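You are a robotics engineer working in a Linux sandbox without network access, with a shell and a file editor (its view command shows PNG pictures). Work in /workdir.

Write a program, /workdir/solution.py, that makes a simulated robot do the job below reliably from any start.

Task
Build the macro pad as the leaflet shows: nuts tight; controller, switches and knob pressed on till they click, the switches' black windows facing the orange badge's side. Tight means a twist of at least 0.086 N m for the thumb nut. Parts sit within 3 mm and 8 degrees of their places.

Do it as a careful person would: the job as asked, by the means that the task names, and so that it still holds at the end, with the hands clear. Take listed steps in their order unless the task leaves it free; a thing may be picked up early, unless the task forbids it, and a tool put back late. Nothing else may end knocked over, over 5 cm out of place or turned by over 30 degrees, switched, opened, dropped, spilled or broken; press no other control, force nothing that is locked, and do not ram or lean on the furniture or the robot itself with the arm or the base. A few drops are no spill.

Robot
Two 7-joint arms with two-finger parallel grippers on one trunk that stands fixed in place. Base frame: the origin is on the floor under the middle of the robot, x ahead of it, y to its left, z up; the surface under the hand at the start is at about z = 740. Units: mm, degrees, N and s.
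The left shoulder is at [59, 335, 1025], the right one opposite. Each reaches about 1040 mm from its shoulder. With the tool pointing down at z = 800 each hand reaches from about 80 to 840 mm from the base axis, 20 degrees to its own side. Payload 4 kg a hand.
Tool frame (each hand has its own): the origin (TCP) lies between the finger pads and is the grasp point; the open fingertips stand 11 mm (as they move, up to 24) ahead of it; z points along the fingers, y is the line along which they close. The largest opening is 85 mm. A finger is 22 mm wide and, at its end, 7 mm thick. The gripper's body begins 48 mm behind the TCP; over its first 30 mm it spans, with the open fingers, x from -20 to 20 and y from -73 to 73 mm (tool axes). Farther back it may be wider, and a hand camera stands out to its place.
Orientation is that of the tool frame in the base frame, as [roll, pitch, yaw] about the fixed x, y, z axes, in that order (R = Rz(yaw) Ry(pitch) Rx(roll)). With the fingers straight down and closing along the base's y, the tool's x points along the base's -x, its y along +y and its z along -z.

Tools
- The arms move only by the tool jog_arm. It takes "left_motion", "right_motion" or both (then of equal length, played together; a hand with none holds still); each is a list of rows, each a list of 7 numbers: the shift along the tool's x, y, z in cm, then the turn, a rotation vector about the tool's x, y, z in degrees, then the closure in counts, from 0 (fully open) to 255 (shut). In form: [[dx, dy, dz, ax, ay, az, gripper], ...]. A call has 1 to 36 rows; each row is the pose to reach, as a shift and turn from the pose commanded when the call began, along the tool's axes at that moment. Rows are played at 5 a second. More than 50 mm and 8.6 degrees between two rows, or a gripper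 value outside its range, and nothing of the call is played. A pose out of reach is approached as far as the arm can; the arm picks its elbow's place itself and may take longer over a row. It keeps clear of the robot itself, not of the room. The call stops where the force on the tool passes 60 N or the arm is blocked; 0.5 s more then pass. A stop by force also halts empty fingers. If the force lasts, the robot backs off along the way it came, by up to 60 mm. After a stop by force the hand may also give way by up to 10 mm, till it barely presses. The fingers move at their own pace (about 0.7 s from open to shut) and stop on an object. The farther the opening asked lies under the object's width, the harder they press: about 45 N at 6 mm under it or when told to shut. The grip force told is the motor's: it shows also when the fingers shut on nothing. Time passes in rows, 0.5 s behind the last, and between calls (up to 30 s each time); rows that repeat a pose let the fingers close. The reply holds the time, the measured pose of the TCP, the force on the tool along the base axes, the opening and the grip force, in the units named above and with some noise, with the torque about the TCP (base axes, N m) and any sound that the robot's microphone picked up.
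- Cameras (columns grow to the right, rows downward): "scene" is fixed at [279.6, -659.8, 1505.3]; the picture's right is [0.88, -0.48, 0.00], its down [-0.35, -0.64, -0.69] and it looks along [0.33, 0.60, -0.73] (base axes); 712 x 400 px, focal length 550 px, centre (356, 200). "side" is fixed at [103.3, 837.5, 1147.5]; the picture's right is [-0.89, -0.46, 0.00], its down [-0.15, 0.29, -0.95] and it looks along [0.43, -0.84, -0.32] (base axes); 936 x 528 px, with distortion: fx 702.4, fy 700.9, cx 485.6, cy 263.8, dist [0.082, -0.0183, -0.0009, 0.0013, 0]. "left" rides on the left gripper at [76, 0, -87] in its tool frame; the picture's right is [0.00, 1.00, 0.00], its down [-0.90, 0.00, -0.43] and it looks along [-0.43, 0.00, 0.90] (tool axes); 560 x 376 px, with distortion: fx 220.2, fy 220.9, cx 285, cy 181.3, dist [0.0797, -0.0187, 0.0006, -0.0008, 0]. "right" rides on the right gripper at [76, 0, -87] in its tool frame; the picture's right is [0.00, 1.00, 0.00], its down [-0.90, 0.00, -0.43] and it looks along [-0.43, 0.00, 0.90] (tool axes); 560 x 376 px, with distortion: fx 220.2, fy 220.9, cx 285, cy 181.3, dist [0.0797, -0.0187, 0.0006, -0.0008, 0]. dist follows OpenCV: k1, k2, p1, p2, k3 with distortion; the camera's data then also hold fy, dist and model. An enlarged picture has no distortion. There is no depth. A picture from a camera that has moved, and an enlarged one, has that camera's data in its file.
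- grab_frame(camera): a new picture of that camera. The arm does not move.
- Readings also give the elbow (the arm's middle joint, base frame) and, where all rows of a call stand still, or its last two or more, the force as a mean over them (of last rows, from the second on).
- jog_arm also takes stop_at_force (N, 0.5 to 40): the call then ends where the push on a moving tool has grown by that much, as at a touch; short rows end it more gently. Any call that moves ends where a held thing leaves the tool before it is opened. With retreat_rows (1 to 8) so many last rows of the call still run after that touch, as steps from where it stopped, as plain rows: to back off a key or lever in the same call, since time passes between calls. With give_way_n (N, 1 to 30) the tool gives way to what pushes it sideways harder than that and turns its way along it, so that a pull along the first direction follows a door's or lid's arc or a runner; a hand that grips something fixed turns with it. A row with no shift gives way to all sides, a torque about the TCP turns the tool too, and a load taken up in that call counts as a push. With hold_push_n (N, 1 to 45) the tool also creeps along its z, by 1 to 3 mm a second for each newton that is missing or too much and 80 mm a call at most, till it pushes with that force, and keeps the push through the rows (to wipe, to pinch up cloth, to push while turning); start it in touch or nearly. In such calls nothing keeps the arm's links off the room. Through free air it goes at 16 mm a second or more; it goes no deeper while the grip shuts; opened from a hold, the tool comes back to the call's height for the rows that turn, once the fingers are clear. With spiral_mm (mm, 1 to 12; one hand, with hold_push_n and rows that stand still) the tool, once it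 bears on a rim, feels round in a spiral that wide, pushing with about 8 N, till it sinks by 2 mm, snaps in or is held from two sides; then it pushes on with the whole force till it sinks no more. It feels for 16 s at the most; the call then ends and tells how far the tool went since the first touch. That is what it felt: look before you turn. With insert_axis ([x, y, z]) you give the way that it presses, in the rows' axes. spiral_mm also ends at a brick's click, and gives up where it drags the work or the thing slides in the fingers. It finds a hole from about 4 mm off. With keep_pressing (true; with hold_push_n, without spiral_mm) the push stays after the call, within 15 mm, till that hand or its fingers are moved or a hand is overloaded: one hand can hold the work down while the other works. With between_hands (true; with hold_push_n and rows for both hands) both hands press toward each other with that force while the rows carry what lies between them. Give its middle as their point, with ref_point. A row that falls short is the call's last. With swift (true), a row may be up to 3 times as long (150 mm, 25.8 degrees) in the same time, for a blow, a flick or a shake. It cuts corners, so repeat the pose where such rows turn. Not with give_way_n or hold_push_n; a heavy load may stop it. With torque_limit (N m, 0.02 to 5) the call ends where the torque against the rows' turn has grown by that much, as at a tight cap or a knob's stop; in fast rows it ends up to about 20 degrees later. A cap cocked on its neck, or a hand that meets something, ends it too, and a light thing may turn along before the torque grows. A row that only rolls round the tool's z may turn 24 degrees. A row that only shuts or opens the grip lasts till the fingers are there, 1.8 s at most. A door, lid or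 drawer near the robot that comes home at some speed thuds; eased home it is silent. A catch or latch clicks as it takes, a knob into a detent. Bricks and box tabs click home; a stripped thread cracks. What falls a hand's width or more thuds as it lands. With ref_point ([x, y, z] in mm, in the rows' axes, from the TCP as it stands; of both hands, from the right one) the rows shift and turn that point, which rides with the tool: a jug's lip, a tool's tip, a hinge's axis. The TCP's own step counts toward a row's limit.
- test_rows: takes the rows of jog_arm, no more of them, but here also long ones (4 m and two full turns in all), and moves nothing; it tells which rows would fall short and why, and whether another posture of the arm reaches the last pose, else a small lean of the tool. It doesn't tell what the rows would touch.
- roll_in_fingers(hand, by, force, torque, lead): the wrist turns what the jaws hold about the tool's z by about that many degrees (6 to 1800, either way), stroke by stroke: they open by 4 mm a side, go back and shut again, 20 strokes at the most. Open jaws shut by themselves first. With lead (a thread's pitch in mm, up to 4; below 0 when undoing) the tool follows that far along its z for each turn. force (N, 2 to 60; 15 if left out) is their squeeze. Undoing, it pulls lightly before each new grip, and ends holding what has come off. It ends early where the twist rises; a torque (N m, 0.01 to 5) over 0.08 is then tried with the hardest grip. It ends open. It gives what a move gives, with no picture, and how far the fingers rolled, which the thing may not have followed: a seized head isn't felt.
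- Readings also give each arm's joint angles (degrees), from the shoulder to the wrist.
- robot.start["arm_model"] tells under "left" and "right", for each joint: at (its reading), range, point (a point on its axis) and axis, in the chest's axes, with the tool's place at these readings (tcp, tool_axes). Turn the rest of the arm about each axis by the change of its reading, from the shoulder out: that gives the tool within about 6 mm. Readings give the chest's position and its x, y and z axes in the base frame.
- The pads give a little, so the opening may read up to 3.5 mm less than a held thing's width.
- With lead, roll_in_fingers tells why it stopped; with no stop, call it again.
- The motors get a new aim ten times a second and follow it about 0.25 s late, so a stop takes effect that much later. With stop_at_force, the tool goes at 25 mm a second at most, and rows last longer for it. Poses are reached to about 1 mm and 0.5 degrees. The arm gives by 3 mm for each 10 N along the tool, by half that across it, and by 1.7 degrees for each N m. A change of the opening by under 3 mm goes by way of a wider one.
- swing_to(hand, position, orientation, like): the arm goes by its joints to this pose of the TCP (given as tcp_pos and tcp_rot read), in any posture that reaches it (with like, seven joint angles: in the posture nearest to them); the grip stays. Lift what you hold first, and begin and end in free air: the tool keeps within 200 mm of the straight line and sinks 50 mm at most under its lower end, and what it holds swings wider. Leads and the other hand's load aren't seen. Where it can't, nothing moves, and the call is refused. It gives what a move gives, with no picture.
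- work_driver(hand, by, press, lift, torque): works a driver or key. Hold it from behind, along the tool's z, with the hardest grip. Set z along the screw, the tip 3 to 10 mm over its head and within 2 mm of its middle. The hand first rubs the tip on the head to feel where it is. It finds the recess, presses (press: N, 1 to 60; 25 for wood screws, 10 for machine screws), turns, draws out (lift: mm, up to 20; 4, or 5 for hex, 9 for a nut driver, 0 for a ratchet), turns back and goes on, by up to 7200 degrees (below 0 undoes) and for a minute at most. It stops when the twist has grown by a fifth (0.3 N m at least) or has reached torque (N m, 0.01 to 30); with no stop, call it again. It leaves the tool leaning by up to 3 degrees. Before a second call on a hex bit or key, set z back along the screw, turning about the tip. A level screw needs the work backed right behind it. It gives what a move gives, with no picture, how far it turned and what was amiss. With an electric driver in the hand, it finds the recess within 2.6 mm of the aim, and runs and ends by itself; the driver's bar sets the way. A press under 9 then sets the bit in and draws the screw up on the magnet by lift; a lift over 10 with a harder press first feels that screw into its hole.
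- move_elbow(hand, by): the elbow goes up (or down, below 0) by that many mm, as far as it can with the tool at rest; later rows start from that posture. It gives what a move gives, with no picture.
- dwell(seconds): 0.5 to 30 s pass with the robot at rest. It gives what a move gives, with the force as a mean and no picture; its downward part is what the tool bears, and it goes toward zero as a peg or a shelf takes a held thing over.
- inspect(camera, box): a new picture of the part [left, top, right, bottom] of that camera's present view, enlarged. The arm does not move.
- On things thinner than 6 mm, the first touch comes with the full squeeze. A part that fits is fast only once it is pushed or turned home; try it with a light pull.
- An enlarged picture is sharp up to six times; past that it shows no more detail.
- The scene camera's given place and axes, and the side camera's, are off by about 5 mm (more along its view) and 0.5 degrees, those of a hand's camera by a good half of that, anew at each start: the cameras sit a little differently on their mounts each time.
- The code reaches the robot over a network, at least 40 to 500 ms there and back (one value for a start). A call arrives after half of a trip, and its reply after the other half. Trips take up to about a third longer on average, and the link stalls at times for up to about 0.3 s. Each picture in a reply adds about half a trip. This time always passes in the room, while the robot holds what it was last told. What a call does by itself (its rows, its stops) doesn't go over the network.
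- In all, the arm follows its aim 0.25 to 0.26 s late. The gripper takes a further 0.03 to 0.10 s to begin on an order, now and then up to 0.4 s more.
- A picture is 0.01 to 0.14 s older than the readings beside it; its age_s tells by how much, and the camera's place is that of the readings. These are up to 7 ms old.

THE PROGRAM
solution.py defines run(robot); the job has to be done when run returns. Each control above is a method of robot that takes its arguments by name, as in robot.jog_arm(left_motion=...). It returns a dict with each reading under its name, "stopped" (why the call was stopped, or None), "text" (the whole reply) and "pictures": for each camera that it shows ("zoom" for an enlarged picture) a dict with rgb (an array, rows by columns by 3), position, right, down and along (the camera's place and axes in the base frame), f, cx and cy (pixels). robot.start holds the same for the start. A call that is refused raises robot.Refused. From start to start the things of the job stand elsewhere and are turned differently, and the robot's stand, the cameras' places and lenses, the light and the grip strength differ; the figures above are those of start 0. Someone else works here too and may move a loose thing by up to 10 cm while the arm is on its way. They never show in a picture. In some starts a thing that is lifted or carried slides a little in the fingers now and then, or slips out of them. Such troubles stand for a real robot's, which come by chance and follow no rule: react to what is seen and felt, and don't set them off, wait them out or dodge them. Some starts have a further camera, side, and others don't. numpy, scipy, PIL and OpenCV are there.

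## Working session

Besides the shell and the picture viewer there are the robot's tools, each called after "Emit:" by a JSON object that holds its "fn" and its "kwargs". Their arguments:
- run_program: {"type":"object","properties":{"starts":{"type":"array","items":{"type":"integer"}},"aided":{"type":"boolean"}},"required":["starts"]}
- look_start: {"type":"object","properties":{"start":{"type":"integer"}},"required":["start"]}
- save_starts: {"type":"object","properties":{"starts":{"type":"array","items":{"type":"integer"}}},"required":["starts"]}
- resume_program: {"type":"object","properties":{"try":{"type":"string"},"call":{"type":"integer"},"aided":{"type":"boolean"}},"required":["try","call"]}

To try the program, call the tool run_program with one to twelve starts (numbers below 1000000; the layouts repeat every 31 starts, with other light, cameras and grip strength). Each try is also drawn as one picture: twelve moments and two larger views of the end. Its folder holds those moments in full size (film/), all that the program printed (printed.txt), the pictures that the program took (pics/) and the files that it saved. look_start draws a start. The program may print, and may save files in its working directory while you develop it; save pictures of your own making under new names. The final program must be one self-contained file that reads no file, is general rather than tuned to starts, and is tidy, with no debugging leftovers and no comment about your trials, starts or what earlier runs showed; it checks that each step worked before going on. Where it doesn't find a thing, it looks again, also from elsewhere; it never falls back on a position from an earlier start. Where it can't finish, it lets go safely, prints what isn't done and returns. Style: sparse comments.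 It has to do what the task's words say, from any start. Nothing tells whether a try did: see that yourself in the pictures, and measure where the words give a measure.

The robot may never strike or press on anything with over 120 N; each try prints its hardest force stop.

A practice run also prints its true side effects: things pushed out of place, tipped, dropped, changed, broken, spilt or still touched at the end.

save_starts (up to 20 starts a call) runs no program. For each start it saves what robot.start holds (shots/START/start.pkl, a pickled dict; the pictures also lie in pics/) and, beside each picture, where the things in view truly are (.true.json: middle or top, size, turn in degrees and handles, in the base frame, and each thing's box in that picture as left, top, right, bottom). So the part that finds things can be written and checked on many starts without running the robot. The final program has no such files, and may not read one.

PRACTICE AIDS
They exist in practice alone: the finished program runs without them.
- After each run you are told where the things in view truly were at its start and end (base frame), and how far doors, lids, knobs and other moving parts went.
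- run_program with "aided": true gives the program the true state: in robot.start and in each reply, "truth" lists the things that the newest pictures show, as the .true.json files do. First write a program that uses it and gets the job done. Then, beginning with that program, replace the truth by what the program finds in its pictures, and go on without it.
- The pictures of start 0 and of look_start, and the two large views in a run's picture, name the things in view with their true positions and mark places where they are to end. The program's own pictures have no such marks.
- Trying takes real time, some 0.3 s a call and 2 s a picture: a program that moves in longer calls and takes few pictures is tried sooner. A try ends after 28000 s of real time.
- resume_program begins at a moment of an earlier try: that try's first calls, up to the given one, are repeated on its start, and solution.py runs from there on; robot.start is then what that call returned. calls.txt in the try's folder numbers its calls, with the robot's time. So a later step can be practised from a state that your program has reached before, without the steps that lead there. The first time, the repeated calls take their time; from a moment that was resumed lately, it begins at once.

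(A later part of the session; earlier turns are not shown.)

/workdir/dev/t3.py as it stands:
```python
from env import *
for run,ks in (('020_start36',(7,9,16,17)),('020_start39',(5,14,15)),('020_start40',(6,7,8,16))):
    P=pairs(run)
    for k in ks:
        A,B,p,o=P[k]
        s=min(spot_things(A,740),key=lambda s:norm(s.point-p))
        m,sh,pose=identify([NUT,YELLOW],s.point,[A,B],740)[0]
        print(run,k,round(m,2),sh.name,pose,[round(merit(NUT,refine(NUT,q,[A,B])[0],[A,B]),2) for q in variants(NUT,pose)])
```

```bash
cd /workdir; cat /tmp/t3.py; cat src/e_grips.py; cat src/c_parts.py; cat dev/dbg.py
```

```text
exec(open('/workdir/dev/env.py').read())
job=load('037_start2',6)
for giver,taker in (job.arms,job.arms[::-1]):
  for sh in PLATES[1:]:
    bad=[];n=0
    for z in (740,752):
      pose=Pose((500,0,z))
      for g in sheet_grips(sh.underside,pose,740):
        giver.load=sh; giver.held=g.tool.inv()@pose; n+=1
        job.link.last[giver.name+'_opening']=g.width
        try: job.meeting(giver,taker)
        except Setback: bad.append((g.point[0],round(lean_of(g.tool))))
    print(giver.name,sh.name,n,len(bad),sorted(set(bad)))


# ---------------------------------------------------------------- ways to take hold

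# A final grip is one from which the part can be mounted; point is the part's own point between the fingers.
# In a grounded one the fingertips rest on the table.
Grip = namedtuple("Grip", "cost tool point width final grounded", defaults=[False])
LEANS = np.arange(-52, 39, 3)
UPWARD = np.array([tool_down(0, lean)[2] for lean in LEANS])
FINGER_ENDS = np.array([(-10.5, 0, 23.5), (10.5, 0, 23.5)])
SPARE_OPENING = 8.5


def finger_points(opening):
    tip = tip_ahead(opening)
    return np.array([(x, s * (opening / 2 + y), tip - back) for back in (0, 6, 14) for y in (1, 4, 7.5)
                     for x in (-11, -5.5, 0, 5.5, 11) for s in (-1, 1)])


def body_points(opening):
    return np.vstack([box(19, opening / 2 + 31, (tip_ahead(opening) - 42, -55)), box(37, 37, (-85,)), box((70, 99), 15, (-85,)),
                      box((-58, -40), 30, (-85, -130)), box((60, 85), 45, (-145, -175)), drum((55, -190), (65, -300), sides=8)])


def reach_down(R, point, width, floor):
    """The tool's pose with its fingertips at the point, held back to clear the floor, and by how much."""
    lowest = point[2] - 11 * abs(R[2, 0]) - (width / 2 + 7) * abs(R[2, 1])
    back = max(floor - lowest, 0) / max(-R[2, 2], 0.2)
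    return Pose(point - R[:, 2] * (tip_ahead(width) + back), R), back


def release_costs(shape, held):
    """For each of the tool's leans, how bad it is to let the held part go there: by its tilt and by its drop."""
    tilts = np.degrees(np.arccos(np.clip(UPWARD @ held.R[:, 2], -1, 1)))
    drops = (UPWARD @ held(shape.corners).T).min(1) - (UPWARD @ FINGER_ENDS.T).min(1)
    return np.interp(tilts, *shape.hold.tumble) + 3 * np.maximum(drops, 0) + 0.02 * np.abs(LEANS)


def final_grips(shape, pose, floor):
    hold = shape.hold
    for way in range(0, 360, 15 if shape.round else 180) if pose.tilt < 42 else ():
        tool, back = reach_down(pose.R @ tool_down(hold.closing + way), pose(hold.tips), hold.width, floor + 0.5)
        if back < 0.8:
            yield Grip(0.0, tool, vec(*hold.tips), hold.width, True)


def moving_grips(shape, pose, floor):
    """Grips across a level axis, about which the part can be turned upright."""
    hold, up = shape.hold, pose.R[:, 2]
    if not shape.round:
        axes = zip(pose.R.T, hold.spans)
    elif 12 < pose.tilt < 168:
        axes = [(unit(np.cross(up, EZ)), hold.width)]
    else:
        axes = [(rz(yaw)[0], hold.width) for yaw in range(0, 180, 30)]
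    pitches, rolls = (-52, -42, -30, -20, -12, 0, 12, 20, 30, 38), (0, 9, -9, 18, -18)
    for (axis, width), sign, pitch, roll in product(axes, (1, -1), pitches, rolls):
        y = sign * axis
        z = unit(y * y[2] - EZ)
        R = np.c_[np.cross(y, z), y, z] @ turn([roll, -pitch, 0])
        for bite, aside in product((2.5, -1.0) if pose.tilt < 12 else (2.5,), (0, 6, -6)):
            tool, back = reach_down(R, pose(hold.waist) + R @ vec(aside, 0, bite), width, floor + 1)
            if back < bite + 2.5 and abs(R[2, 1]) < 0.55:
                cost = 30 + 0.4 * abs(roll) + 0.04 * abs(pitch) + back - bite + 1.5 * abs(aside)
                yield Grip(cost + release_costs(shape, tool.inv() @ pose).min(), tool, vec(*hold.waist), width, False)


def rough_grips(shape, pose, floor):
    """Grips at any turn and lean, to get a part out of a tight place."""
    corners, middle = pose(shape.corners), pose(shape.middle)
    for yaw, pitch, roll in product(range(0, 360, 15), (0, 15, -15, 28, -28, 38, -42), (0, 12, -12, 24, -24)):
        R = tool_down(yaw) @ turn([roll, -pitch, 0])
        low, high = np.sort(corners @ R[:, 1])[[0, -1]]
        for aside in (0, 6, -6):
            tool, back = reach_down(R, middle + R @ vec(aside, (low + high) / 2 - middle @ R[:, 1], 4), high - low, floor + 1)
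            if back < 7.5:
                cost = 60 + 2 * (high - low) + abs(aside) + 0.2 * abs(pitch) + 0.6 * abs(roll) + 2 * back
                yield Grip(cost, tool, shape.middle, high - low, False)


def sheet_grips(sheet, pose, floor):
    """The fingertips are rounded: they hold an edge only if it comes well up their pads."""
    pitches, rolls = (0, 6, -6, 12, -12, 18, -18, 25, -25), (0, 4, -4, 8, -8)
    for (tips, closing, width, top), way, pitch, roll in product(sheet.handles, (0, 180), pitches, rolls):
        R = pose.R @ tool_down(closing + way) @ turn([roll, pitch, 0])
        deeper = width / 2 * abs(math.sin(math.radians(roll)))
        tool, back = reach_down(R, pose(tips) + R[:, 2] * deeper, width, floor)
        bite = top - tips[2] - back
        if bite + 11 * abs(math.tan(math.radians(pitch))) > 3:
            cost = abs(tips[0]) * (0.012 * sheet.thick + 0.06) + 0.25 * abs(pitch) + 1.5 * abs(roll) + 8 * max(3.4 - bite, 0)
            yield Grip(cost + 30, tool, tips, width, False, back > 0)
            if sheet is not BASE and not closing and not roll and abs(pitch) < 7 and abs(tips[0]) < 50:
                yield Grip(cost, tool, tips, width, True, back > 0)
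    for way, x in product((0, 180), (0, 9, -9)) if sheet.thick < 4 and pose.p[2] < floor + 5 else ():
        R, point = pose.R @ tool_down(way, LEANS[0]), vec(x, 0, 0)
        tool = Pose(pose(point).clip((-np.inf, -np.inf, floor)) - R @ vec(-11, 0, tip_ahead(2 * HALF_WIDTH)), R)
        yield from (Grip(cost + abs(x), tool, point, 2 * HALF_WIDTH, final, True) for cost, final in ((12, True), (42, False)))


def squeezed(held, point, is_round):
    """A part's pose in the tool once the fingers have centred it and turned it flat to their pads."""
    if is_round:
        axis = unit(EY - held.R[:, 2] * held.R[1, 2])
    else:
        k = np.abs(held.R[1]).argmax()
        axis = held.R[:, k] * np.sign(held.R[1, k])
    R = swing(axis, EY) @ held.R
    return Pose(held(point) * vec(1, 0, 1) - R @ point, R)


# ---------------------------------------------------------------- the kit, in the frame of the steel base

STUDS = [(-82, 19), (-82, -19), (82, 15), (82, -15)]
STUD_TOP = 28.0
NUT_TWIST = 0.11
RACK = 12.0
DECK = 21.6
KEYS = [((col - 2) * 19.05, row * 9.525) for row in (1, -1) for col in range(5)]
GREEN_KEYS = [KEYS[5], KEYS[4]]
YELLOW_KEYS = [key for key in KEYS if key not in GREEN_KEYS]
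WINDOWS = [(-61, 6.8, 21.4, 36.4), (61, 0, 14.6, 14.6)]
POSTS = [(*stud, 2, 2, STUD_TOP) for stud in STUDS] + [(61, 0, 3, 3, 34.8), (-61.1, 5.8, 9, 15, 25.1)]
STUD_TIPS = spots(STUDS, STUD_TOP, 1.08)
SOCKETS = spots([(-61.1 + x, 5.8 + 2.54 * (k - 5.5)) for x in (-7.62, 7.62) for k in range(12)], 25.1, 0.5, 4)
PIN_HOLES = [(-3.81, 2.54, -5), (2.54, 5.08, -5)]
LEDS = [(*p, 1.6, *n, BY_LIGHT, 0) for x, y in KEYS for p, n in border(x, y - 5.08, 2.05, 1.2, 0.45)]
BOARD_MARKS = Flat([(x, y, z + 15, *rest) for x, y, z, *rest in LEDS] + SOCKETS)

BASE = Sheet("steel base", None, 0.0, 9.5, BY_ANY, prints=STUD_TIPS, bevel=0.6)
PLATES = [
    Sheet("bottom frame", "orange", 10.0, 5.0, BY_COLOUR, [(0, 0, 142, 40)], STUDS,
          handles=[(vec(x, 0, -1.0), 90, 21.0, 5.0) for x in (-81.5, 81.5)]),
    Sheet("circuit board", "board", 15.0, 1.6, BY_COLOUR, (), STUDS, spots(STUDS, 1.6, 4.1) + LEDS,
          handles=[(vec(-61.1, 5.8, 3.5), 90, 17.8, 10.1)]),
    Sheet("spacer frame", None, 16.6, 3.5, BY_LIGHT, [(0, 0, 96, 39)] + WINDOWS, STUDS,
          handles=[(vec(-81.85, 5, -1.8), 90, 20.3, 3.5)]),
    Sheet("switch plate", "blue", 20.1, 1.5, BY_COLOUR, [(x, y, 14.4, 14.4) for x, y in KEYS] + WINDOWS, STUDS,
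          handles=[(vec(-81.85, 5, -3.5), 90, 20.3, 1.5)]),
]

# For mounting: where the fingertips go, the turn of their closing line, the width there, how far under it they aim, the
# part's top, the height above its seat at which it hovers, and that at which a stop means a miss. For moving it about:
# its waist, the widths there, and how far from upright it will be once let go at each tilt.
Hold = namedtuple("Hold", "tips closing width squeeze top hover rim waist spans tumble")
BLOCK_TUMBLE = (0, 15, 30, 45, 80, 100, 135, 180), (0, 4, 20, 50, 36, 36, 70, 80)
SWITCH_TUMBLE = (2, 9, 18, 25, 31, 42, 66, 74, 87, 104, 114, 130, 180), (0, 35, 35, 8, 8, 55, 55, 44, 55, 36, 36, 66, 80)


def switch_shape(colour):
    """The origin is under the flange; the window is on the -y side. A hard squeeze would shoot the tapered top out."""
    return Shape(
        f"{colour} switch", colour, 4, Hold((0, 0, 2.8), 0, 11.5, 2.4, 6.2, 9.0, 2.8, (0, 0, 0.4), (15.4, 15.4), SWITCH_TUMBLE),
        (box(7.8, 7.8, (0, 0.8)), DARK),
        (tapered((7.3, 7.3, 0.8), (5.8, 4.9, 6.2), cut=0.6), PAINT),
        (tapered((6.95, 6.95, 0), (6.95, 6.95, -2.1), (6.1, 6.1, -5.2), cut=0.3), DARK),
        (drum((1.95, -5.2), (1.95, -7.0), (1.2, -8.25), sides=8), DARK),
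        (box(2.9, (-6.5, -5.0), (1.8, 5.2)), DARK),
        (tapered((2.0, 2.0, 6.2), (2.0, 2.0, 9.8), cut=1.35), PAINT),
        recess=((0, -1, 0.44), *([(x, z / 3 - 6.9, z) for x in xs for z in (2.6, 3.5, 4.4)]
                                 for xs in ((0, -1, 1, -2, 2), (-4.4, 4.4)))))


YELLOW, GREEN = switch_shape("yellow"), switch_shape("green")
NUT = Shape(
    "thumb nut", "brass", 360, Hold((0, 0, 5.5), 0, 15.6, 10, 10.5, 9.0, 5.0, (0, 0, 7.5), (15.6, 15.6), BLOCK_TUMBLE),
    (drum((7.9, 3.0), (7.9, 10.5)), PAINT), (drum((4.8, 0), (4.8, 3.0)), PAINT),
    dot(7.9, 10.5, FACE), dot(2.15, 10.53, PIT), dot(4.8, 0, FACE), dot(2.15, -0.03, PIT))
KNOB = Shape(
    "knob", "red", 360, Hold((0, 0, 7.0), 0, 17.7, 10, 16.0, 12.5, 7.0, (0, 0, 9.0), (17.7, 17.7), BLOCK_TUMBLE),
    (drum((8.8, 0), (8.8, 15.3), (8.55, 16.0)), PAINT), dot(3.1, 0, PIT),
    recess=(-EZ, drum((2.9, 0), (1.5, 0)), drum((6.3, 0))))
CONTROLLER = Shape(
    "controller", None, 1, Hold((0, -6.7, 3.2), 90, 18.1, 10, 7.8, 6.5, 2.9, (0, 0, 7.0), (18.1, 33.5), BLOCK_TUMBLE),
    (box(9, 16.5, (6.2, 7.8)), DARK),
    *[(box((s * 6.35, s * 8.9), (-16.1, 14.3), (3.9, 6.2)), DARK) for s in (-1, 1)],
    *[(box((s * 7.2, s * 8.05), (-15.2, 13.6), (0, 3.9)), HIDDEN) for s in (-1, 1)],
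    (box(4.45, (10, 17.4), (7.8, 11)), HIDDEN),
    *[(box(half, span, (7.8, 7.84)), BRIGHT)
      for half, span in ((2.4, (1.6, 6.4)), (2.8, (-6.3, 0.8)), (4.8, (-9.1, -6.8)), (4, (-11.6, -9.1)))])
SHAPES = [NUT, CONTROLLER, GREEN, YELLOW, KNOB]

# A place on the pad for a part, with the marks that show where exactly it is.
Slot = namedtuple("Slot", "name shape pose marks")
SLOTS = [Slot(f"thumb nut {k + 1}", NUT, Pose((*STUDS[n], DECK)), Flat(spots([STUDS[n]], STUD_TOP, 1.08)))
         for k, n in enumerate((0, 3, 1, 2))]
SLOTS.append(Slot("controller", CONTROLLER, Pose((-61.2, 6.7, 21.5)), Flat(SOCKETS)))
SLOTS += [Slot(f"green switch {k + 1}", GREEN, Pose((*key, DECK)), None) for k, key in enumerate(GREEN_KEYS)]
SLOTS += [Slot(f"yellow switch {k + 1}", YELLOW, Pose((*key, DECK)), None) for k, key in enumerate(YELLOW_KEYS)]
SLOTS.append(Slot("knob", KNOB, Pose((61, 0, 25.2)), Flat(spots([(61, 0)], 34.8, 1.6))))

import pickle, time, os
np.set_printoptions(precision=2, suppress=True, linewidth=170)
_n=[0]
def save_view(v,tag=''):
    d={k:x for k,x in v.__dict__.items() if k not in('cache','tool','rgb')}
    d['png']=cv2.imencode('.png',v.rgb)[1]
    if v.tool is not None: d['tool']=(v.tool.p,v.tool.R)
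    d['tag']=tag; d['n']=_n[0]; _n[0]+=1; v.n=d['n']
    with open('views.pkl','ab') as f: pickle.dump(d,f)
    return v
def load_views(path):
    out=[]
    with open(path,'rb') as f:
        while True:
            try: d=pickle.load(f)
            except EOFError: return out
            v=View.__new__(View); v.__dict__.update(d); v.rgb=cv2.imdecode(d['png'],1); v.cache={}
            v.tool=Pose(*d['tool']) if 'tool' in d else None
            out.append(v)
def extra(r):
    return ' | '.join(l for l in r['text'].split('\n') if not l.startswith(('time:','left_','right_','chest','left joints','right joints')))
def show(a,tag=''):
    r=a.link.last; h=a.name
    print(tag,'t',r['time'],'p',r[h+'_tcp_pos'],'r',r[h+'_tcp_rot'],'F',a.force,'T',r[h+'_ft_torque'],'o',r[h+'_opening'],'g',r[h+'_grip_force'],extra(r)[:400])
Pose.__repr__=lambda s:f"<{s.p} tilt {s.tilt:.1f} yaw {s.yaw:.1f}>"

_calls=[0]; _link=[None]
def note(*a):
    t=_link[0].last['time'] if _link[0] else 0
    print(f'[{_calls[0]} {t:.0f}s]',*[round(x,2) if isinstance(x,float) else x for x in a],flush=True)
_do=Link.do
def _do2(self,control,**a):
    _link[0]=self
    _calls[0]+=1
    if self.last['time']>_LIMIT[0]: _LIMIT[0]=1e9; raise Stop()
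    r=_do(self,control,**a)
    if 'left the tool' in r['text']: note('   SLIP',extra(r)[:80],[self.last[h+'_tcp_pos'] for h in('left','right')])
    if 'short by' in r['text'] or 'out of reach' in r['text']: note('   SHORT',extra(r)[:300])
    elif r.get('sound') or r.get('sounds') or 'sound' in r['text'] or 'heard' in r['text']: note('   SOUND',extra(r)[:200])
    return r
Link.do=_do2
_look=Arm.look
def _look2(self,*a,**k):
    v=_look(self,*a,**k); save_view(v,sys._getframe(1).f_code.co_name+'<'+sys._getframe(2).f_code.co_name); return v
import sys
Arm.look=_look2

def revive(robot,start):
    d=pickle.load(open(f'/workdir/shots/{start%31}/start.pkl','rb'))
    robot.start={**d,**robot.start,'pictures':d['pictures']}

import traceback
def trouble_text(t):
    return str(t) if isinstance(t,Setback) else traceback.format_exc()
_STOP=[99]
def _named():
    return {**{s.name:s for s in SHAPES+PLATES+[BASE]},**{'slot:'+s.name:s for s in SLOTS}}
def _plain(o):
    if isinstance(o,Slot): return ('@','slot:'+o.name)
    if isinstance(o,(Shape,Sheet)): return ('@',o.name)
    if isinstance(o,Arm): return ('@',o.name)
    if isinstance(o,View):
        d={k:v for k,v in o.__dict__.items() if k not in('cache','rgb')}; d['cache']={}
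        return ('view',_plain(d),cv2.imencode('.png',o.rgb)[1])
    if isinstance(o,dict): return ('dict',[(_plain(k),_plain(v)) for k,v in o.items()])
    if isinstance(o,(list,set,tuple)): return (type(o).__name__,[_plain(v) for v in o])
    if isinstance(o,(Pose,Chart,Sighting)): return ('obj',type(o).__name__,_plain({k:v for k,v in o.__dict__.items() if k not in('grid',)}))
    if isinstance(o,np.ndarray) and o.size>1e4: return ('big',o.astype(np.float16))
    return o
def _back(o,names):
    if not isinstance(o,tuple): return o
    if o[0]=='@': return names[o[1]]
    if o[0]=='big': return o[1].astype(np.float32)
    if o[0]=='dict': return {_back(k,names):_back(v,names) for k,v in o[1]}
    if o[0]=='view':
        v=View.__new__(View); v.__dict__.update(_back(o[1],names)); v.rgb=cv2.imdecode(o[2],1); return v
    if o[0]=='obj':
        c=globals()[o[1]]; v=c.__new__(c); v.__dict__.update(_back(o[2],names))
        if c is Chart: v.grid=level_grid((600,0),v.table+8,v.STEP,401,621)
        return v
    return {'list':list,'set':set,'tuple':tuple}[o[0]](_back(v,names) for v in o[1])
class Stop(BaseException): pass
_chart=[None,None]
def checkpoint(job,k):
    d={a:b for a,b in job.__dict__.items() if a not in('link','arms','chart')}
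    arms=[{a:b for a,b in arm.__dict__.items() if a not in('link',)} for arm in job.arms]
    for a in arms: a['lens']={**a['lens'],'rgb':np.zeros((376,560,3),np.uint8)[:,:,:1]}
    if job.chart is not None and job.chart is not _chart[0]:
        _chart[:]=job.chart,f'chart_{k}.pkl'; pickle.dump(_plain(job.chart),open(_chart[1],'wb'))
    lens=[a.pop('lens') for a in arms]
    pickle.dump((_plain(d),_plain(arms),[{**l,'rgb':None} for l in lens],_chart[1],_plain(job.chart.sightings) if job.chart else None,_calls[0],_n[0]),open(f'state_{k}.pkl','wb'))
    if k>=_STOP[0]: raise Stop()
    return f'call {_calls[0]}'
def restore(robot,run,k):
    d,arms,lens,chart,sightings,calls,n=pickle.load(open(f'/workdir/runs/{run}/state_{k}.pkl','rb'))
    robot.start={**robot.start,'pictures':{h:{**l,'rgb':np.zeros((376,560,3),np.uint8)} for h,l in zip(('left','right'),lens)}}
    if 'left_tcp_pos' not in robot.start: robot.start={**robot.start,**robot.dwell(seconds=0.5),'pictures':robot.start['pictures']}; calls+=1
    robot.start.setdefault('chest position',[0,0,1024.8])
    job=Builder(robot); names={**_named(),**{a.name:a for a in job.arms}}
    job.__dict__.update(_back(d,names))
    for a,b in zip(job.arms,_back(arms,names)): a.__dict__.update(b)
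    job.chart=_back(pickle.load(open(f'/workdir/runs/{run}/{chart}','rb')),names); job.chart.sightings=_back(sightings,names)
    _calls[0]=calls; _link[0]=job.link
    return job
_LIMIT=[2600]; _SKIP=set()
_persist=Builder.persist
def _persist2(self,name,step):
    return True if name in _SKIP else _persist(self,name,step)
Builder.persist=_persist2
def dev_run(robot,stop=99,resume=None,limit=2600,skip=(),drop=(),flip=(),after=None):
    _FLIP.update({f:2 for f in flip})
    _DROP.update({d:1 for d in drop})
    _STOP[0]=stop; _LIMIT[0]=limit; _SKIP.update(skip)
    job=restore(robot,*resume) if resume else Builder(robot)
    try: print('LEFT',job.build())
    except Stop: pass
    if after: after(job)
    job.finish(); note('END'); print(' '*1900)

_DROP={}
_mount=Builder.mount
_rng=np.random.default_rng()
def _mount2(self,arm,slot):
    if _DROP.get(slot.name,0)>0:
        _DROP[slot.name]-=1
        R=self.mounting_turn(arm,slot,arm.held); at=slot.pose.p[0]*.7+_rng.uniform(-25,25)
        q=Pose(self.pad((at,_rng.uniform(-24,24),0)),R).at_height(self.table+_rng.uniform(66,88))
        self.travel(arm,q); arm.set_grip(arm.opening+12); note('TEST DROP',self.pad.inv()(q.p)); arm.load=None
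        raise Setback('test drop')
    return _mount(self,arm,slot)
Builder.mount=_mount2
_tw=[]
_learn=Arm.learn
def _learn2(self,d):
    _learn(self,d)
    with open('twist.txt','a') as f: print(self.name,round(self.twist(self.pose),1),round(lean_of(self.pose)),round(angle(self.limbs(self.pose)[1],EZ)),*self.pose.p,*self.read('joint angles'),file=f)
Arm.learn=_learn2

_FLIP={}
_examine=Builder.examine
def _examine2(self,arm,sighting,wanted,visits):
    score,shape,pose,above=_examine(self,arm,sighting,wanted,visits)
    if shape is wanted and score>.78 and _FLIP.get(shape.name,0)>0:
        _FLIP[shape.name]-=1; pose=variants(shape,pose)[1]; note('TEST FLIP',pose)
        pose=pose.raised(max(self.table-pose(shape.corners)[:,2].min(),0))
    return score,shape,pose,above
Builder.examine=_examine2

def tangle_test(job):
    for arm in job.arms[::-1]:
        s=arm.side
        job.travel(arm,Pose((558,364*s,900),tool_down(207*s)),40)
        q=Pose((527,347*s,890),tool_down(170*s,-39))
        arm.move(q); note('TANGLE',arm.read('joint angles'),arm.reaches(q))
        try:
            job.travel(arm,Pose((500,50*s,830),tool_down(20*s,-30)))
        except Setback as e: note('TANGLE trouble',e)
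        note('TANGLE after',arm.read('joint angles'),arm.pose)

def grip_test(job):
    for arm in job.arms:
        spot=job.bare_spot(vec(480,60*arm.side,0),55,[arm])[0]
        start=Pose(spot+EZ*40,tool_down(arm.side*20))
        job.travel(arm,start,grip=0); arm.feel(start.raised(-40),3,4)
        for d in (EX,EY):
            arm.play([arm.aim]*8,hold_push_n=10); arm.resync()
            arm.play([arm.aim.moved(d*k) for k in list(range(2,24,2))+[22]*3],hold_push_n=10,keep_pressing=True)
            note('DRAG',arm.name,arm.force,arm.read('ft_force')); arm.resync()
        arm.move(arm.aim.raised(30))
    slot=SLOTS[-2]; job.wanted=YELLOW
    ways=[(0,3.0,11.3,10),(90,3.0,12.6,10),(0,1.5,12.4,10),(0,3.0,11.3,2),(90,1.5,13.4,10),(0,3.0,11.3,10),(0,6.4,4,10),(0,2.0,12,4)]
    k=0
    for _ in range(24):
        if k>=16: break
        try:
            arm,pose,above=job.find_part(slot)
            if pose.tilt>35: continue
            closing,z,width,under=ways[k%len(ways)]
            tools=[reach_down(pose.R@tool_down(closing+w),pose((0,0,z)),width,job.table)[0] for w in (0,180)]
            tool=job.cheapest(arm,[(job.effort(arm,t),t) for t in tools],22)
            if tool is None: continue
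            k+=1
            back=-tool.R[:,2]
            job.travel(arm,tool.moved(back*27),21,rest=1)
            met=arm.feel(tool,3.5,4.5)
            if not met: arm.settle(tool,.6,3,tool.R[:,1])
            z0=tool.inv()(arm.pose.p)
            arm.set_grip(max(width-under,0),3); o=[arm.opening]; z1=tool.inv()(arm.pose.p); F=arm.read('grip_force'); f=arm.force@tool.R
            arm.move(arm.aim.moved(back*14),step=7); o.append(arm.opening)
            for _ in range(2):
                job.link.do('dwell',seconds=4); o.append(arm.opening)
            v=arm.look(arm.pose((0,0,24)),4.5)
            note('GRIP',arm.name,ways[(k-1)%len(ways)],'tilt',round(pose.tilt),'met',met,'z',z0[2],z1[2],'F',F,'Fz',f[2],'o',o,'view',v.n)
            arm.feel(tool,2.5,4); job.let_go(arm)
            job.chart.sightings.append(Sighting(vec(*pose.p[:2],job.table+10),{YELLOW:1.0-.02*k},0,20))
        except Setback as e: note('TROUBLE',e); arm.resync()

def nut_test(job):
    def turn_of(arm,slot):
        r=job.link.do('grab_frame',camera=arm.name); p=(job.pad@slot.pose).p
        for t in r.get('truth') or []:
            m=t.get('centre') or t.get('top') or (0,0,0)
            if 'nut' in t['name'] and norm((vec(*m)-p)[:2])<8: return t
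    for slot in SLOTS[:4]:
        try:
            target=job.pad@slot.pose; arm=job.handiest(target.p)
            R=job.mounting_turn(arm,slot,None)
            job.travel(arm,job.stage(arm,R,target.p),85,rest=2)
            target=job.find_slot(arm,slot)
            middle=Pose(target.p,R).at_height(job.table+DECK+(5.5 if slot.pose.p[0]<0 else 3.2)+tip_ahead(0))
            job.travel(arm,middle.raised(16),22); arm.settle(middle)
            note('NUT',slot.name,turn_of(arm,slot))
            for lim in (.088,.11):
                if not job.regrip_nut(arm,middle,22): note('NUT no grip'); break
                r=arm.play([middle@Pose((0,0,0),rz(a)) for a in range(1,31)],torque_limit=lim)
                t=turn_of(arm,slot)
                note('NUT',lim,r['twisted'],'roll',round(rotvec(middle.R.T@arm.pose.R)[2],1),'torque',arm.read('ft_torque')[2],t and t.get('yaw',t))
            arm.set_grip(22); arm.move(arm.aim.raised(25))
        except Setback as e: note('NUT trouble',e); arm.resync()
_HOOK={}
_checkpoint=checkpoint
def checkpoint(job,k):
    r=_checkpoint(job,k)
    if k in _HOOK:
        try: _HOOK[k](job)
        except Exception: traceback.print_exc(file=sys.stdout)
    return r

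def nut_curve(job):
    def turn_of(arm,slot):
        r=job.link.do('grab_frame',camera=arm.name); p=(job.pad@slot.pose).p; o=[None,None]
        for t in r.get('truth') or []:
            m=t.get('centre') or t.get('top') or (0,0,0)
            if 'nut' in t['name'] and norm((vec(*m)-p)[:2])<8: o[0]=t['yaw']
            if t['name']=='steel base': o[1]=t['yaw']
        return o
    for slot in SLOTS[:2]:
        try:
            job.find_pad()
            target=job.pad@slot.pose; arm=job.handiest(target.p)
            R=job.mounting_turn(arm,slot,None)
            job.travel(arm,job.stage(arm,R,target.p),85,rest=2)
            target=job.find_slot(arm,slot)
            middle=Pose(target.p,R).at_height(job.table+DECK+(5.5 if slot.pose.p[0]<0 else 4.4)+tip_ahead(0))
            job.travel(arm,middle.raised(16),22); arm.settle(middle)
            y0,b0=turn_of(arm,slot)
            def rel():
                y,b=turn_of(arm,slot); return -wrap(y-b-y0+b0),'base',wrap(b-b0)
            if not job.regrip_nut(arm,middle,22): note('NUT no grip'); continue
            arm.play([middle@Pose((0,0,0),rz(-a)) for a in range(2,37,2)])
            note('NUT',slot.name,'loosened',*rel(),'grip',arm.read('grip_force'))
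            for lim in (.03,.05,.07,.09,.11,.13,.15,.17,.19):
                T=[job.link.do('dwell',seconds=.5)[arm.name+'_ft_torque'][2] for _ in range(7)]
                r=arm.play([arm.aim@Pose((0,0,0),rz(a)) for a in range(1,31)],torque_limit=lim)
                note('NUT',lim,'T0',round(np.mean(T[:2]),3),round(np.mean(T[2:]),3),r['twisted'],'roll',round(rotvec(middle.R.T@arm.pose.R)[2],1),'nut',*rel(),'opening',arm.opening)
                if not r['twisted']: break
            arm.set_grip(22); arm.move(arm.aim.raised(25))
        except Setback as e: note('NUT trouble',e); arm.resync()
    job.find_pad()

_SINK={}
def _sinker(f):
    def g(self,arm,slot,tool):
        if _SINK.pop(slot.name,0):
            arm.move(arm.aim.raised(_rng.uniform(0,4)),step=3)
            arm.set_grip(arm.opening+6); note('TEST SINK',slot.name); arm.load=None
            raise Setback('test sink')
        return f(self,arm,slot,tool)
    return g
Builder.press_on=_sinker(Builder.press_on); Builder.screw_on=_sinker(Builder.screw_on)

def invert_test(job):
    sheet=job.due()
    try:
        arm,pose,views=job.uncover(sheet,job.pad.p)
        job.take_sheet(arm,sheet,pose,views); job.turn_over(arm,sheet); note('TEST INVERTED',sheet.name)
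    except Setback as e: note('TEST TROUBLE',e)
    job.free_hands(); job.take_stock()
```

```bash
cd /workdir; sed -n 400,800p src/g_job.py
```

```text
# ---------------------------------------------------------------- the small parts

class Builder(Stacker):
    def __init__(self, robot):
        super().__init__(robot)
        self.doubted, self.wanted = [], None

    def examine(self, arm, sighting, wanted, visits):
        """Looks closely at a sighting: the merit, shape and pose of what lies there, and the picture from above."""
        point, odds = sighting.point, sighting.odds
        above = self.peek(arm, point, 3.2, turned=90 * bool(visits))
        things = spot_things(above, point[2] - 10)
        seen = min(things, key=lambda s: norm(s.point - point) - 8 * s.odds.get(wanted, 0), default=None)
        if seen and norm(seen.point - point) < sighting.leeway:
            point, odds = seen.point, seen.odds
        aslant = self.peek(arm, point, 3.6, unlike=above)
        for view in (above, aslant) if beyond(self.pad, point) < 30 else ():
            view.cache["built"] = compare_with_built(view, self.pad, self.mounted)[1].astype(np.uint8)
        rivals = sorted((shape for shape in odds if shape is not wanted and odds[shape] > 0.2), key=lambda shape: -odds[shape])
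        ranked = identify([wanted] + rivals[:2], point, [above, aslant], self.table)
        note("examined", point, [(round(m, 2), s.name) for m, s, _ in ranked], ranked[0][2], "views", above.n)
        score, shape, pose = max(ranked, key=lambda rank: rank[0] + 0.03 * (rank[1] is wanted))
        if pose.tilt < (5 if shape is CONTROLLER else 9):
            pose = Pose(pose(shape.middle) - pose.level().R @ shape.middle, pose.level().R)
        gap, sight = pose(shape.corners)[:, 2].min() - self.table, pose.p - above.pos
        return score, shape, pose.moved(-gap * sight / sight[2]) if gap < 1.5 else pose, above

    def find_part(self, slot):
        wanted, place = slot.shape, (self.pad @ slot.pose).p

        def visits_to(sighting):
            return sum(norm(point - sighting.point) < 15 for point in self.doubted)

        def promise(sighting):
            tries = visits_to(sighting) + sum(norm(tool.p - sighting.point) < 35 for tool in self.missed)
            return sighting.odds[wanted] * (1 - norm(sighting.point - place) / 3000) * 0.85 ** tries

        while True:
            sighting = max((s for s in self.chart.sightings if s.odds.get(wanted, 0) > 0.035), key=promise, default=None)
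            if sighting is None:
                raise Setback(f"no {wanted.name} is in sight")
            arm, visits = self.handiest(sighting.point, place), visits_to(sighting)
            self.doubted.append(sighting.point)
            odds, sighting.odds[wanted] = sighting.odds[wanted], 0
            score, shape, pose, above = self.examine(arm, sighting, wanted, visits)
            if any(norm((self.pad @ done.pose).p - pose.p) < 3 for done in self.mounted):
                sighting.odds = {}
            elif score < max(0.78 - 0.06 * visits, 0.62):
                sighting.odds[wanted] = min(odds, 1) * 0.5 * ramp(score, 0.45, 0.8) * (shape is wanted)
            elif shape is wanted:
                self.doubted.pop()
                self.chart.sightings.remove(sighting)
                return arm, pose, above
            else:
                sighting.odds = {shape: 1.0}

    def mounting_turn(self, arm, slot, held):
        """The tool's orientation in which the held part goes into its slot."""
        target = self.pad @ slot.pose
        if slot.shape is NUT:
            return tool_down(bearing(target.p - arm.shoulder) + arm.side * 150)
        if slot.shape is KNOB:
            ways = [Pose(target.p + EZ * 30, tool_down(target.yaw + way)) for way in (0, 180)]
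            return min(ways, key=lambda tool: abs(arm.twist(tool) - 140)).R
        return target.R @ held.R.T.round()

    def stage(self, arm, R, point):
        """A pose from which the camera sees the point from above and the held part against bare table."""
        options = []
        for x, y in product((76, 56, 36, 10, -15), (0, 20, -20, 38, -38, 56, -56)):
            pose = self.over(Pose(point - R @ vec(x, y, 0), R))
            behind = pose((-40, 0, 88))
            crowd = max(18 - beyond(self.pad, behind), 0) + max(16 - self.chart.room[self.chart.cell(behind)], 0) / 10
            options.append((math.hypot(76 - x, y) / 25 + crowd + norm(pose.p - arm.aim.p) / 80, pose))
        return self.cheapest(arm, options, 20)

    @staticmethod
    def check_held(arm):
        """Corrects the held part's pose by a picture, and tells whether it still sits as it was taken."""
        shape, guess = arm.load, arm.pose @ arm.held
        view = arm.look(guess(shape.middle), 4.5)
        prior = guess, (1.5, 1.5, 0.3, 3, 3, 0.1 if shape.round else 2)
        pose, score = refine(shape, guess, [view], (2.5, 1.5, 1.0, 0.6, 0.4), prior)
        held = arm.pose.inv() @ pose
        shift, tilt = held(shape.hold.tips) - arm.held(shape.hold.tips), angle(held.R[:, 2], -EZ)
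        note("held", shift, "tilt", tilt, "score", score, "agree", agreement(shape, pose, view), "view", view.n)
        arm.held = held
        return arm.holds() and norm(shift) < 1.6 and tilt < 7 and score > 0.3

    def find_slot(self, arm, slot):
        view = arm.look((self.pad @ slot.pose).p, 2.8)
        top = self.pad.raised(PLATES[-1].seat)
        pose, score = refine(PLATES[-1], top, [view], (2.5, 1.5, 0.8, 0.5), (top, (2, 2, 0.1, 0.1, 0.1, 1)), self.blockers(top))
        note("slot", slot.name, top.inv() @ pose, score, "view", view.n)
        if score < 0.3:
            raise Setback("the pad is not where it was")
        self.pad = pad = pose.level().at_height(self.table)
        if slot.marks:
            pad, score = refine(slot.marks, pad, [view], (0.8, 0.5), (pad, (0.4, 0.4, 0.05, 0.02, 0.02, 0.02)))
            note("marks", self.pad.inv()(pad.p), score)
        elif covered([view], pad, slot):
            raise Setback(f"something lies in the place for the {slot.name}")
        return pad @ slot.pose

    def mount(self, arm, slot):
        """Makes the held part fast in its slot. Returns False if it has to be gripped anew first."""
        hold = slot.shape.hold
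        for _ in range(3):
            stage = self.stage(arm, self.mounting_turn(arm, slot, arm.held), (self.pad @ slot.pose).p)
            if stage is None:
                return False
            self.travel(arm, stage, rest=2)
            if not self.check_held(arm):
                return False
            target = self.find_slot(arm, slot)
            R = self.mounting_turn(arm, slot, arm.held)
            tool = Pose(target.p - R @ arm.held.p, R)
            self.travel(arm, tool.raised(hold.hover + 7))
            for _ in range(2):
                arm.move(tool.raised(hold.hover), step=3.5)
                arm.settle(tool)
                if (self.screw_on if slot.shape is NUT else self.press_on)(arm, slot, tool):
                    return True
                arm.move(arm.aim.raised(3), step=3)
        raise Setback(f"the {slot.name} did not go into its place")

    def press_on(self, arm, slot, tool):
        hold, clicks = slot.shape.hold, self.link.clicks
        for force in (8, 16, 28):
            arm.feel(tool.raised(-8), force, 2)
            note("pressed", force, tool.inv()(arm.pose.p) * vec(1, 1, -1), arm.force)
            height = arm.pose.p[2] - tool.p[2]
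            if self.link.clicks > clicks or height > hold.rim:
                break
        if self.link.clicks == clicks and height > 2.5:
            return False
        facing = [done for done in self.mounted if abs(done.pose.p[0] - slot.pose.p[0]) < 1 and done.shape is not NUT]
        for other in facing:
            arm.play([arm.aim.moved(0.9 * unit(self.pad.R @ (slot.pose.p - other.pose.p)))])
        self.let_go(arm, 3.2)
        for loose in [slot] + facing:
            if self.link.clicks <= clicks and not self.press_home(arm, loose) and loose is slot:
                raise Setback(f"the {slot.name} did not click home")
        return True

    def press_home(self, arm, slot):
        """Presses on a part in its slot with the fingertips and tells whether it is home."""
        hold, clicks = slot.shape.hold, self.link.clicks
        height = self.press_at(arm, (self.pad @ slot.pose)((0, hold.tips[1] / 2, hold.top)), 25)
        note("pressed with the fingertips", float(height), self.link.clicks - clicks)
        return self.link.clicks > clicks or abs(height) < 1

    def screw_on(self, arm, slot, tool):
        for force in (3, 8):
            met = arm.feel(tool.raised(0.5), force, 1.5)
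            note("nut at", force, met, tool.inv()(arm.pose.p) * vec(1, 1, -1))
            if met and arm.pose.p[2] - tool.p[2] < NUT.hold.rim:
                self.tighten(arm, slot)
                return True
        return False

    def tighten(self, arm, slot):
        """Spins the nut down in quick strokes, tightens it slowly with the hardest grip, and feels where its top is.

        The open fingers turn back above the nut, clear of its neighbour and of the knob's shaft. They close as low
        as the controller's sockets let them."""
        arm.load, tight, stalls = None, False, 0
        middle = arm.aim.at_height(self.table + DECK + (5.5 if slot.pose.p[0] < 0 else 4.4) + tip_ahead(0))
        arm.set_grip(0)
        firm, apart = max(NUT.hold.width - 260 / max(arm.read("grip_force"), 10), 0), NUT.hold.width + 6.5
        for _ in range(14):
            high = arm.aim.p[2] - middle.p[2]
            stroke = [(roll, high, firm) for roll in (*range(0, 145, 24), 144)] + [(144, high, apart)]
            stroke += [(roll, 12.5, apart) for roll in (*range(144, -145, -24), -144)] + [(-144, 0, apart)] * 3
            stroke += [(roll, 0, firm) for roll in range(-144, 1, 24)]
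            poses = [Pose(middle.p + EZ * lift, middle.R @ rz(roll)) for roll, lift, _ in stroke]
            reply = arm.play(poses, [opening for _, _, opening in stroke], torque_limit=0.06)
            note("stroke", arm.pose.p, arm.force, arm.opening, arm.read("grip_force"), round(rotvec(middle.R.T @ arm.pose.R)[2]), reply["stopped"])
            stalls = stalls + 1 if reply["twisted"] and 0 < rotvec(middle.R.T @ arm.pose.R)[2] < 75 else 0
            if arm.opening < NUT.hold.width - 2:
                break
            if reply["stopped"] or reply["short"]:
                if not self.regrip_nut(arm, middle, apart):
                    break
                reply = arm.play([middle @ Pose((0, 0, 0), rz(roll)) for roll in range(2, 61, 2)], torque_limit=NUT_TWIST)
                note("tightened", arm.read("grip_force"), arm.pose.p, arm.force, arm.opening, round(rotvec(middle.R.T @ arm.pose.R)[2]), reply["stopped"])
                tight = arm.opening > NUT.hold.width - 2 and (reply["twisted"] or stalls > 3)
                if tight:
                    arm.play([arm.aim @ Pose((0, 0, 0), rz(roll)) for roll in (2, 4, 6, 8, 10, 12, 12)])
                    note("twist", arm.read("ft_torque")[2], extra(self.link.last))
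                if tight or not self.regrip_nut(arm, middle, apart):
                    break
        arm.set_grip(apart)
        arm.move(arm.aim.raised(25))
        height = self.press_at(arm, (self.pad @ slot.pose)((0, 0, NUT.hold.top)), 3)
        note("nut top", float(height))
        if not tight or abs(height) > 1.2:
            raise Setback(f"the {slot.name} did not come tight")

    @staticmethod
    def regrip_nut(arm, tool, apart):
        """Lets go of the nut, turns back above it and tells whether the hardest grip got it again."""
        arm.set_grip(apart)
        arm.move(arm.aim.raised(12.5), tool.raised(12.5))
        if arm.feel(tool, 6, 4.2):
            note("regrip met", tool.inv()(arm.pose.p), arm.force)
            return False
        arm.set_grip(0)
        return arm.opening > NUT.hold.width - 2

    def finish_in_place(self, arm, slot, pose):
        """Tells whether a part that already sits in its slot could be made fast there."""
        shape, off = slot.shape, (self.pad @ slot.pose).inv() @ pose
        if norm(off.p[:2]) > 2 or off.tilt > 10 or off.p[2] > shape.hold.hover + 1.5 or (abs(off.yaw) > 8 and not shape.round):
            return False
        if shape is not NUT:
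            return self.press_home(arm, slot)
        tool = Pose(pose(NUT.hold.tips) + EZ * tip_ahead(0), self.mounting_turn(arm, slot, None))
        self.travel(arm, tool.raised(20), NUT.hold.width + 6)
        if arm.feel(tool, 3.5):
            return False
        self.tighten(arm, slot)
        return True

    @staticmethod
    def awkwardness(arm, shape, pose):
        """What it costs that the arm lacks good ways to take a part that lies so."""
        if pose.tilt > 50:
            ways = [Pose(pose.p + EZ * 20, tool_down(bearing(pose.R[:, 2]) + way, lean)) for way, lean in ((180, 32), (0, -45))]
            return 20 * (not arm.reaches(ways[0])) + 3 * (not arm.reaches(ways[1]))
        return 0 if shape.round else 3 * sum(not arm.reaches(grip.tool) for grip in final_grips(shape, pose.level(), 0))

    def put_part_aside(self, arm, arms):
        """Sets the held part down on bare table, as upright as the wrist can."""
        shape, held = arm.load, arm.held
        avoid = [(s.point, 48) for s in self.chart.sightings] + [(self.pad((x, 0, 0)), 100) for x in (-60, 0, 60)]
        costs, options, tool = release_costs(shape, held), [], None
        for near in [(arm.aim.p + self.pad.p) / 2] + [vec(x, y * arm.side, 0) for x, y in ((580, 60), (520, 220), (480, -60))]:
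            spot, crowd = self.bare_spot(near, 45, arms, avoid)
            for yaw, (lean, cost) in product(range(0, 360, 15), zip(LEANS, costs)):
                R = tool_down(yaw, lean)
                way = Pose(spot - R @ held(shape.middle), R)
                way = way.raised(self.table - (way @ held)(shape.corners)[:, 2].min())
                options.append((self.effort(arm, way) + self.awkwardness(arm, shape, way @ held) + cost + crowd / 100, way))
            tool = self.cheapest(arm, options, arm.opening + SPARE_OPENING)
            if any(way is tool and cost < costs.min() + 16 for cost, way in options):
                break
        if tool is None:
            raise Setback(f"there is no room for the {shape.name}")
        self.set_down(arm, tool, 16)
        self.chart.sightings.append(Sighting(vec(*(tool @ held)(shape.middle)[:2], self.table + 10), {shape: 2.0}, 0, 35))

    def fit_part(self, slot):
        self.wanted = shape = slot.shape
        for _ in range(7):
            arm, pose, above = self.find_part(slot)
            if self.finish_in_place(arm, slot, pose):
                self.mounted.append(slot)
                return
            clutter = Clutter([above], pose(shape.corners), self.table, 45)
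            clutter.add_pad(self.pad, DECK)
            floor = max(pose(shape.corners)[:, 2].min(), self.table + DECK * bool(beyond(self.pad, pose(shape.middle)) < 0))
            place = (self.pad @ slot.pose).p

            def onward(grip):
                held = grip.tool.inv() @ pose
                R = self.mounting_turn(arm, slot, held)
                tool = Pose(place - R @ held.p, R)
                possible = arm.reaches(tool, 3) and arm.reaches(self.over(tool)) and self.stage(arm, R, place)
                return self.effort(arm, tool, grip.tool) if possible else math.inf

            kinds = (0, final_grips), (25, moving_grips), (90, rough_grips)
            grip = self.choose(arm, [(least, kind(shape, pose, floor)) for least, kind in kinds], clutter, onward)
            self.take(arm, shape, pose, grip)
            if grip.final and self.mount(arm, slot):
                self.mounted.append(slot)
                return
            self.put_part_aside(arm, {arm, self.handiest(place)})
        raise Setback(f"the {slot.name} did not go into its place")

    def take_stock(self):
        """Surveys the table and the pad afresh."""
        self.survey()
        self.loose = {}
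        if self.pad is None:
            return
        views = self.find_pad()
        self.chart.sightings = [s for s in self.chart.sightings if beyond(self.pad, s.point) > 7 and abs(s.point[1]) < WORKPLACE]
        if self.wanted:
            self.chart_strays(views)
            for seen in self.chart.sightings:
                seen.odds[self.wanted] = max(seen.odds.get(self.wanted, 0), 0.04)

    def chart_strays(self, views):
        """Enters whatever lies on the pad or close beside it, as it may be the wanted part."""
        filled = [self.pad @ slot.pose for slot in SLOTS if slot not in self.mounted and covered(views, self.pad, slot)]
        strays = sorted((stray for view in views for stray in spot_strays(view, self.pad, self.mounted)), key=lambda s: -s[0])
        close = [Sighting(point, {self.wanted: area / 60}, 0, 0) for area, point in strays if beyond(self.pad, point) < 4]
        close += [Sighting(place.p + EZ * 5, {self.wanted: 2.0}, 0, 0) for place in filled]
        close.sort(key=lambda seen: -seen.odds[self.wanted])
        close += [seen for view in views for seen in spot_things(view, self.table) if 4 < beyond(self.pad, seen.point) < 20]
        close = [seen for k, seen in enumerate(close) if all(norm((seen.point - other.point)[:2]) > 11 for other in close[:k])]
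        for seen in close:
            note("stray", self.pad.inv()(seen.point), {shape.name: round(odds, 2) for shape, odds in seen.odds.items()})
            self.chart.forget(seen.point)
        self.chart.sightings += close

    def check_work(self):
        """Looks the pad over and presses on any part that looks wrong, or on all if clicks are missing."""
        views = self.find_pad()
        wrong = [self.pad.inv()(point) for view in views for _, point in spot_strays(view, self.pad, self.mounted)]
        note("check", wrong, "clicks", self.link.clicks)
        snapped = [slot for slot in SLOTS if slot.shape is not NUT]
        for slot in snapped:
            if slot not in self.mounted:
                self.fit_part(slot)
            elif self.link.clicks < len(snapped) or any(norm((point - slot.pose.p)[:2]) < 8 for point in wrong):
                if not self.press_home(self.handiest(self.pad.p), slot):
                    self.mounted.remove(slot)
                    self.wanted = slot.shape
                    raise Setback(f"the {slot.name} is not home")

    def free_hands(self):
        """Puts down whatever is held: in a good place if it can, or else where the hand is."""
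        for arm in self.arms:
            arm.resync()
            if arm.load and arm.holds():
                try:
                    self.put_part_aside(arm, [arm]) if arm.load in SHAPES else self.put_sheet_aside(arm)
                except Setback:
                    if arm.holds():
                        arm.feel(arm.aim.at_height(self.table), 2.5, 4.5)
                        self.let_go(arm)
            arm.load = None

    def steps(self):
        yield "survey of the table", self.survey
        for arm in self.arms:
            yield f"calibration of the {arm.name} camera", partial(self.calibrate, arm)
        yield BASE.name, self.place_base
        for sheet in PLATES:
            yield sheet.name, partial(self.lay_plate, sheet)
        yield "squaring of the stack", self.square_stack
        yield "survey of the small parts", self.take_stock
        for slot in SLOTS:
            yield slot.name, partial(self.fit_part, slot)
        yield "final check", self.check_work

    def persist(self, name, step):
        for attempt in range(12):
            try:
                if attempt:
                    self.free_hands()
                    self.take_stock()
                step()
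                return True
            except Exception as trouble:
                print(f"{name}: {trouble}")
                note("TROUBLE", trouble_text(trouble))
        return False

    def build(self):
        """Does the steps in their order and returns the names of those that are not done."""
        steps = list(self.steps())
        for k, (name, step) in enumerate(steps):
            note("STEP", k, name, checkpoint(self, k))
            if not self.persist(name, step):
                return [name for name, _ in steps[k:]]
        return []

    def finish(self):
        for action in (self.free_hands, *(partial(self.park, arm) for arm in self.arms)):
            for _ in range(3):
                try:
                    action()
                    break
                except Setback as trouble:
                    print(f"While clearing the hands: {trouble}")


def run(robot):
    builder = Builder(robot)
    left = builder.build()
    builder.finish()
    print("Not done: " + ", ".join(left) if left else "The macro pad is built.")
```

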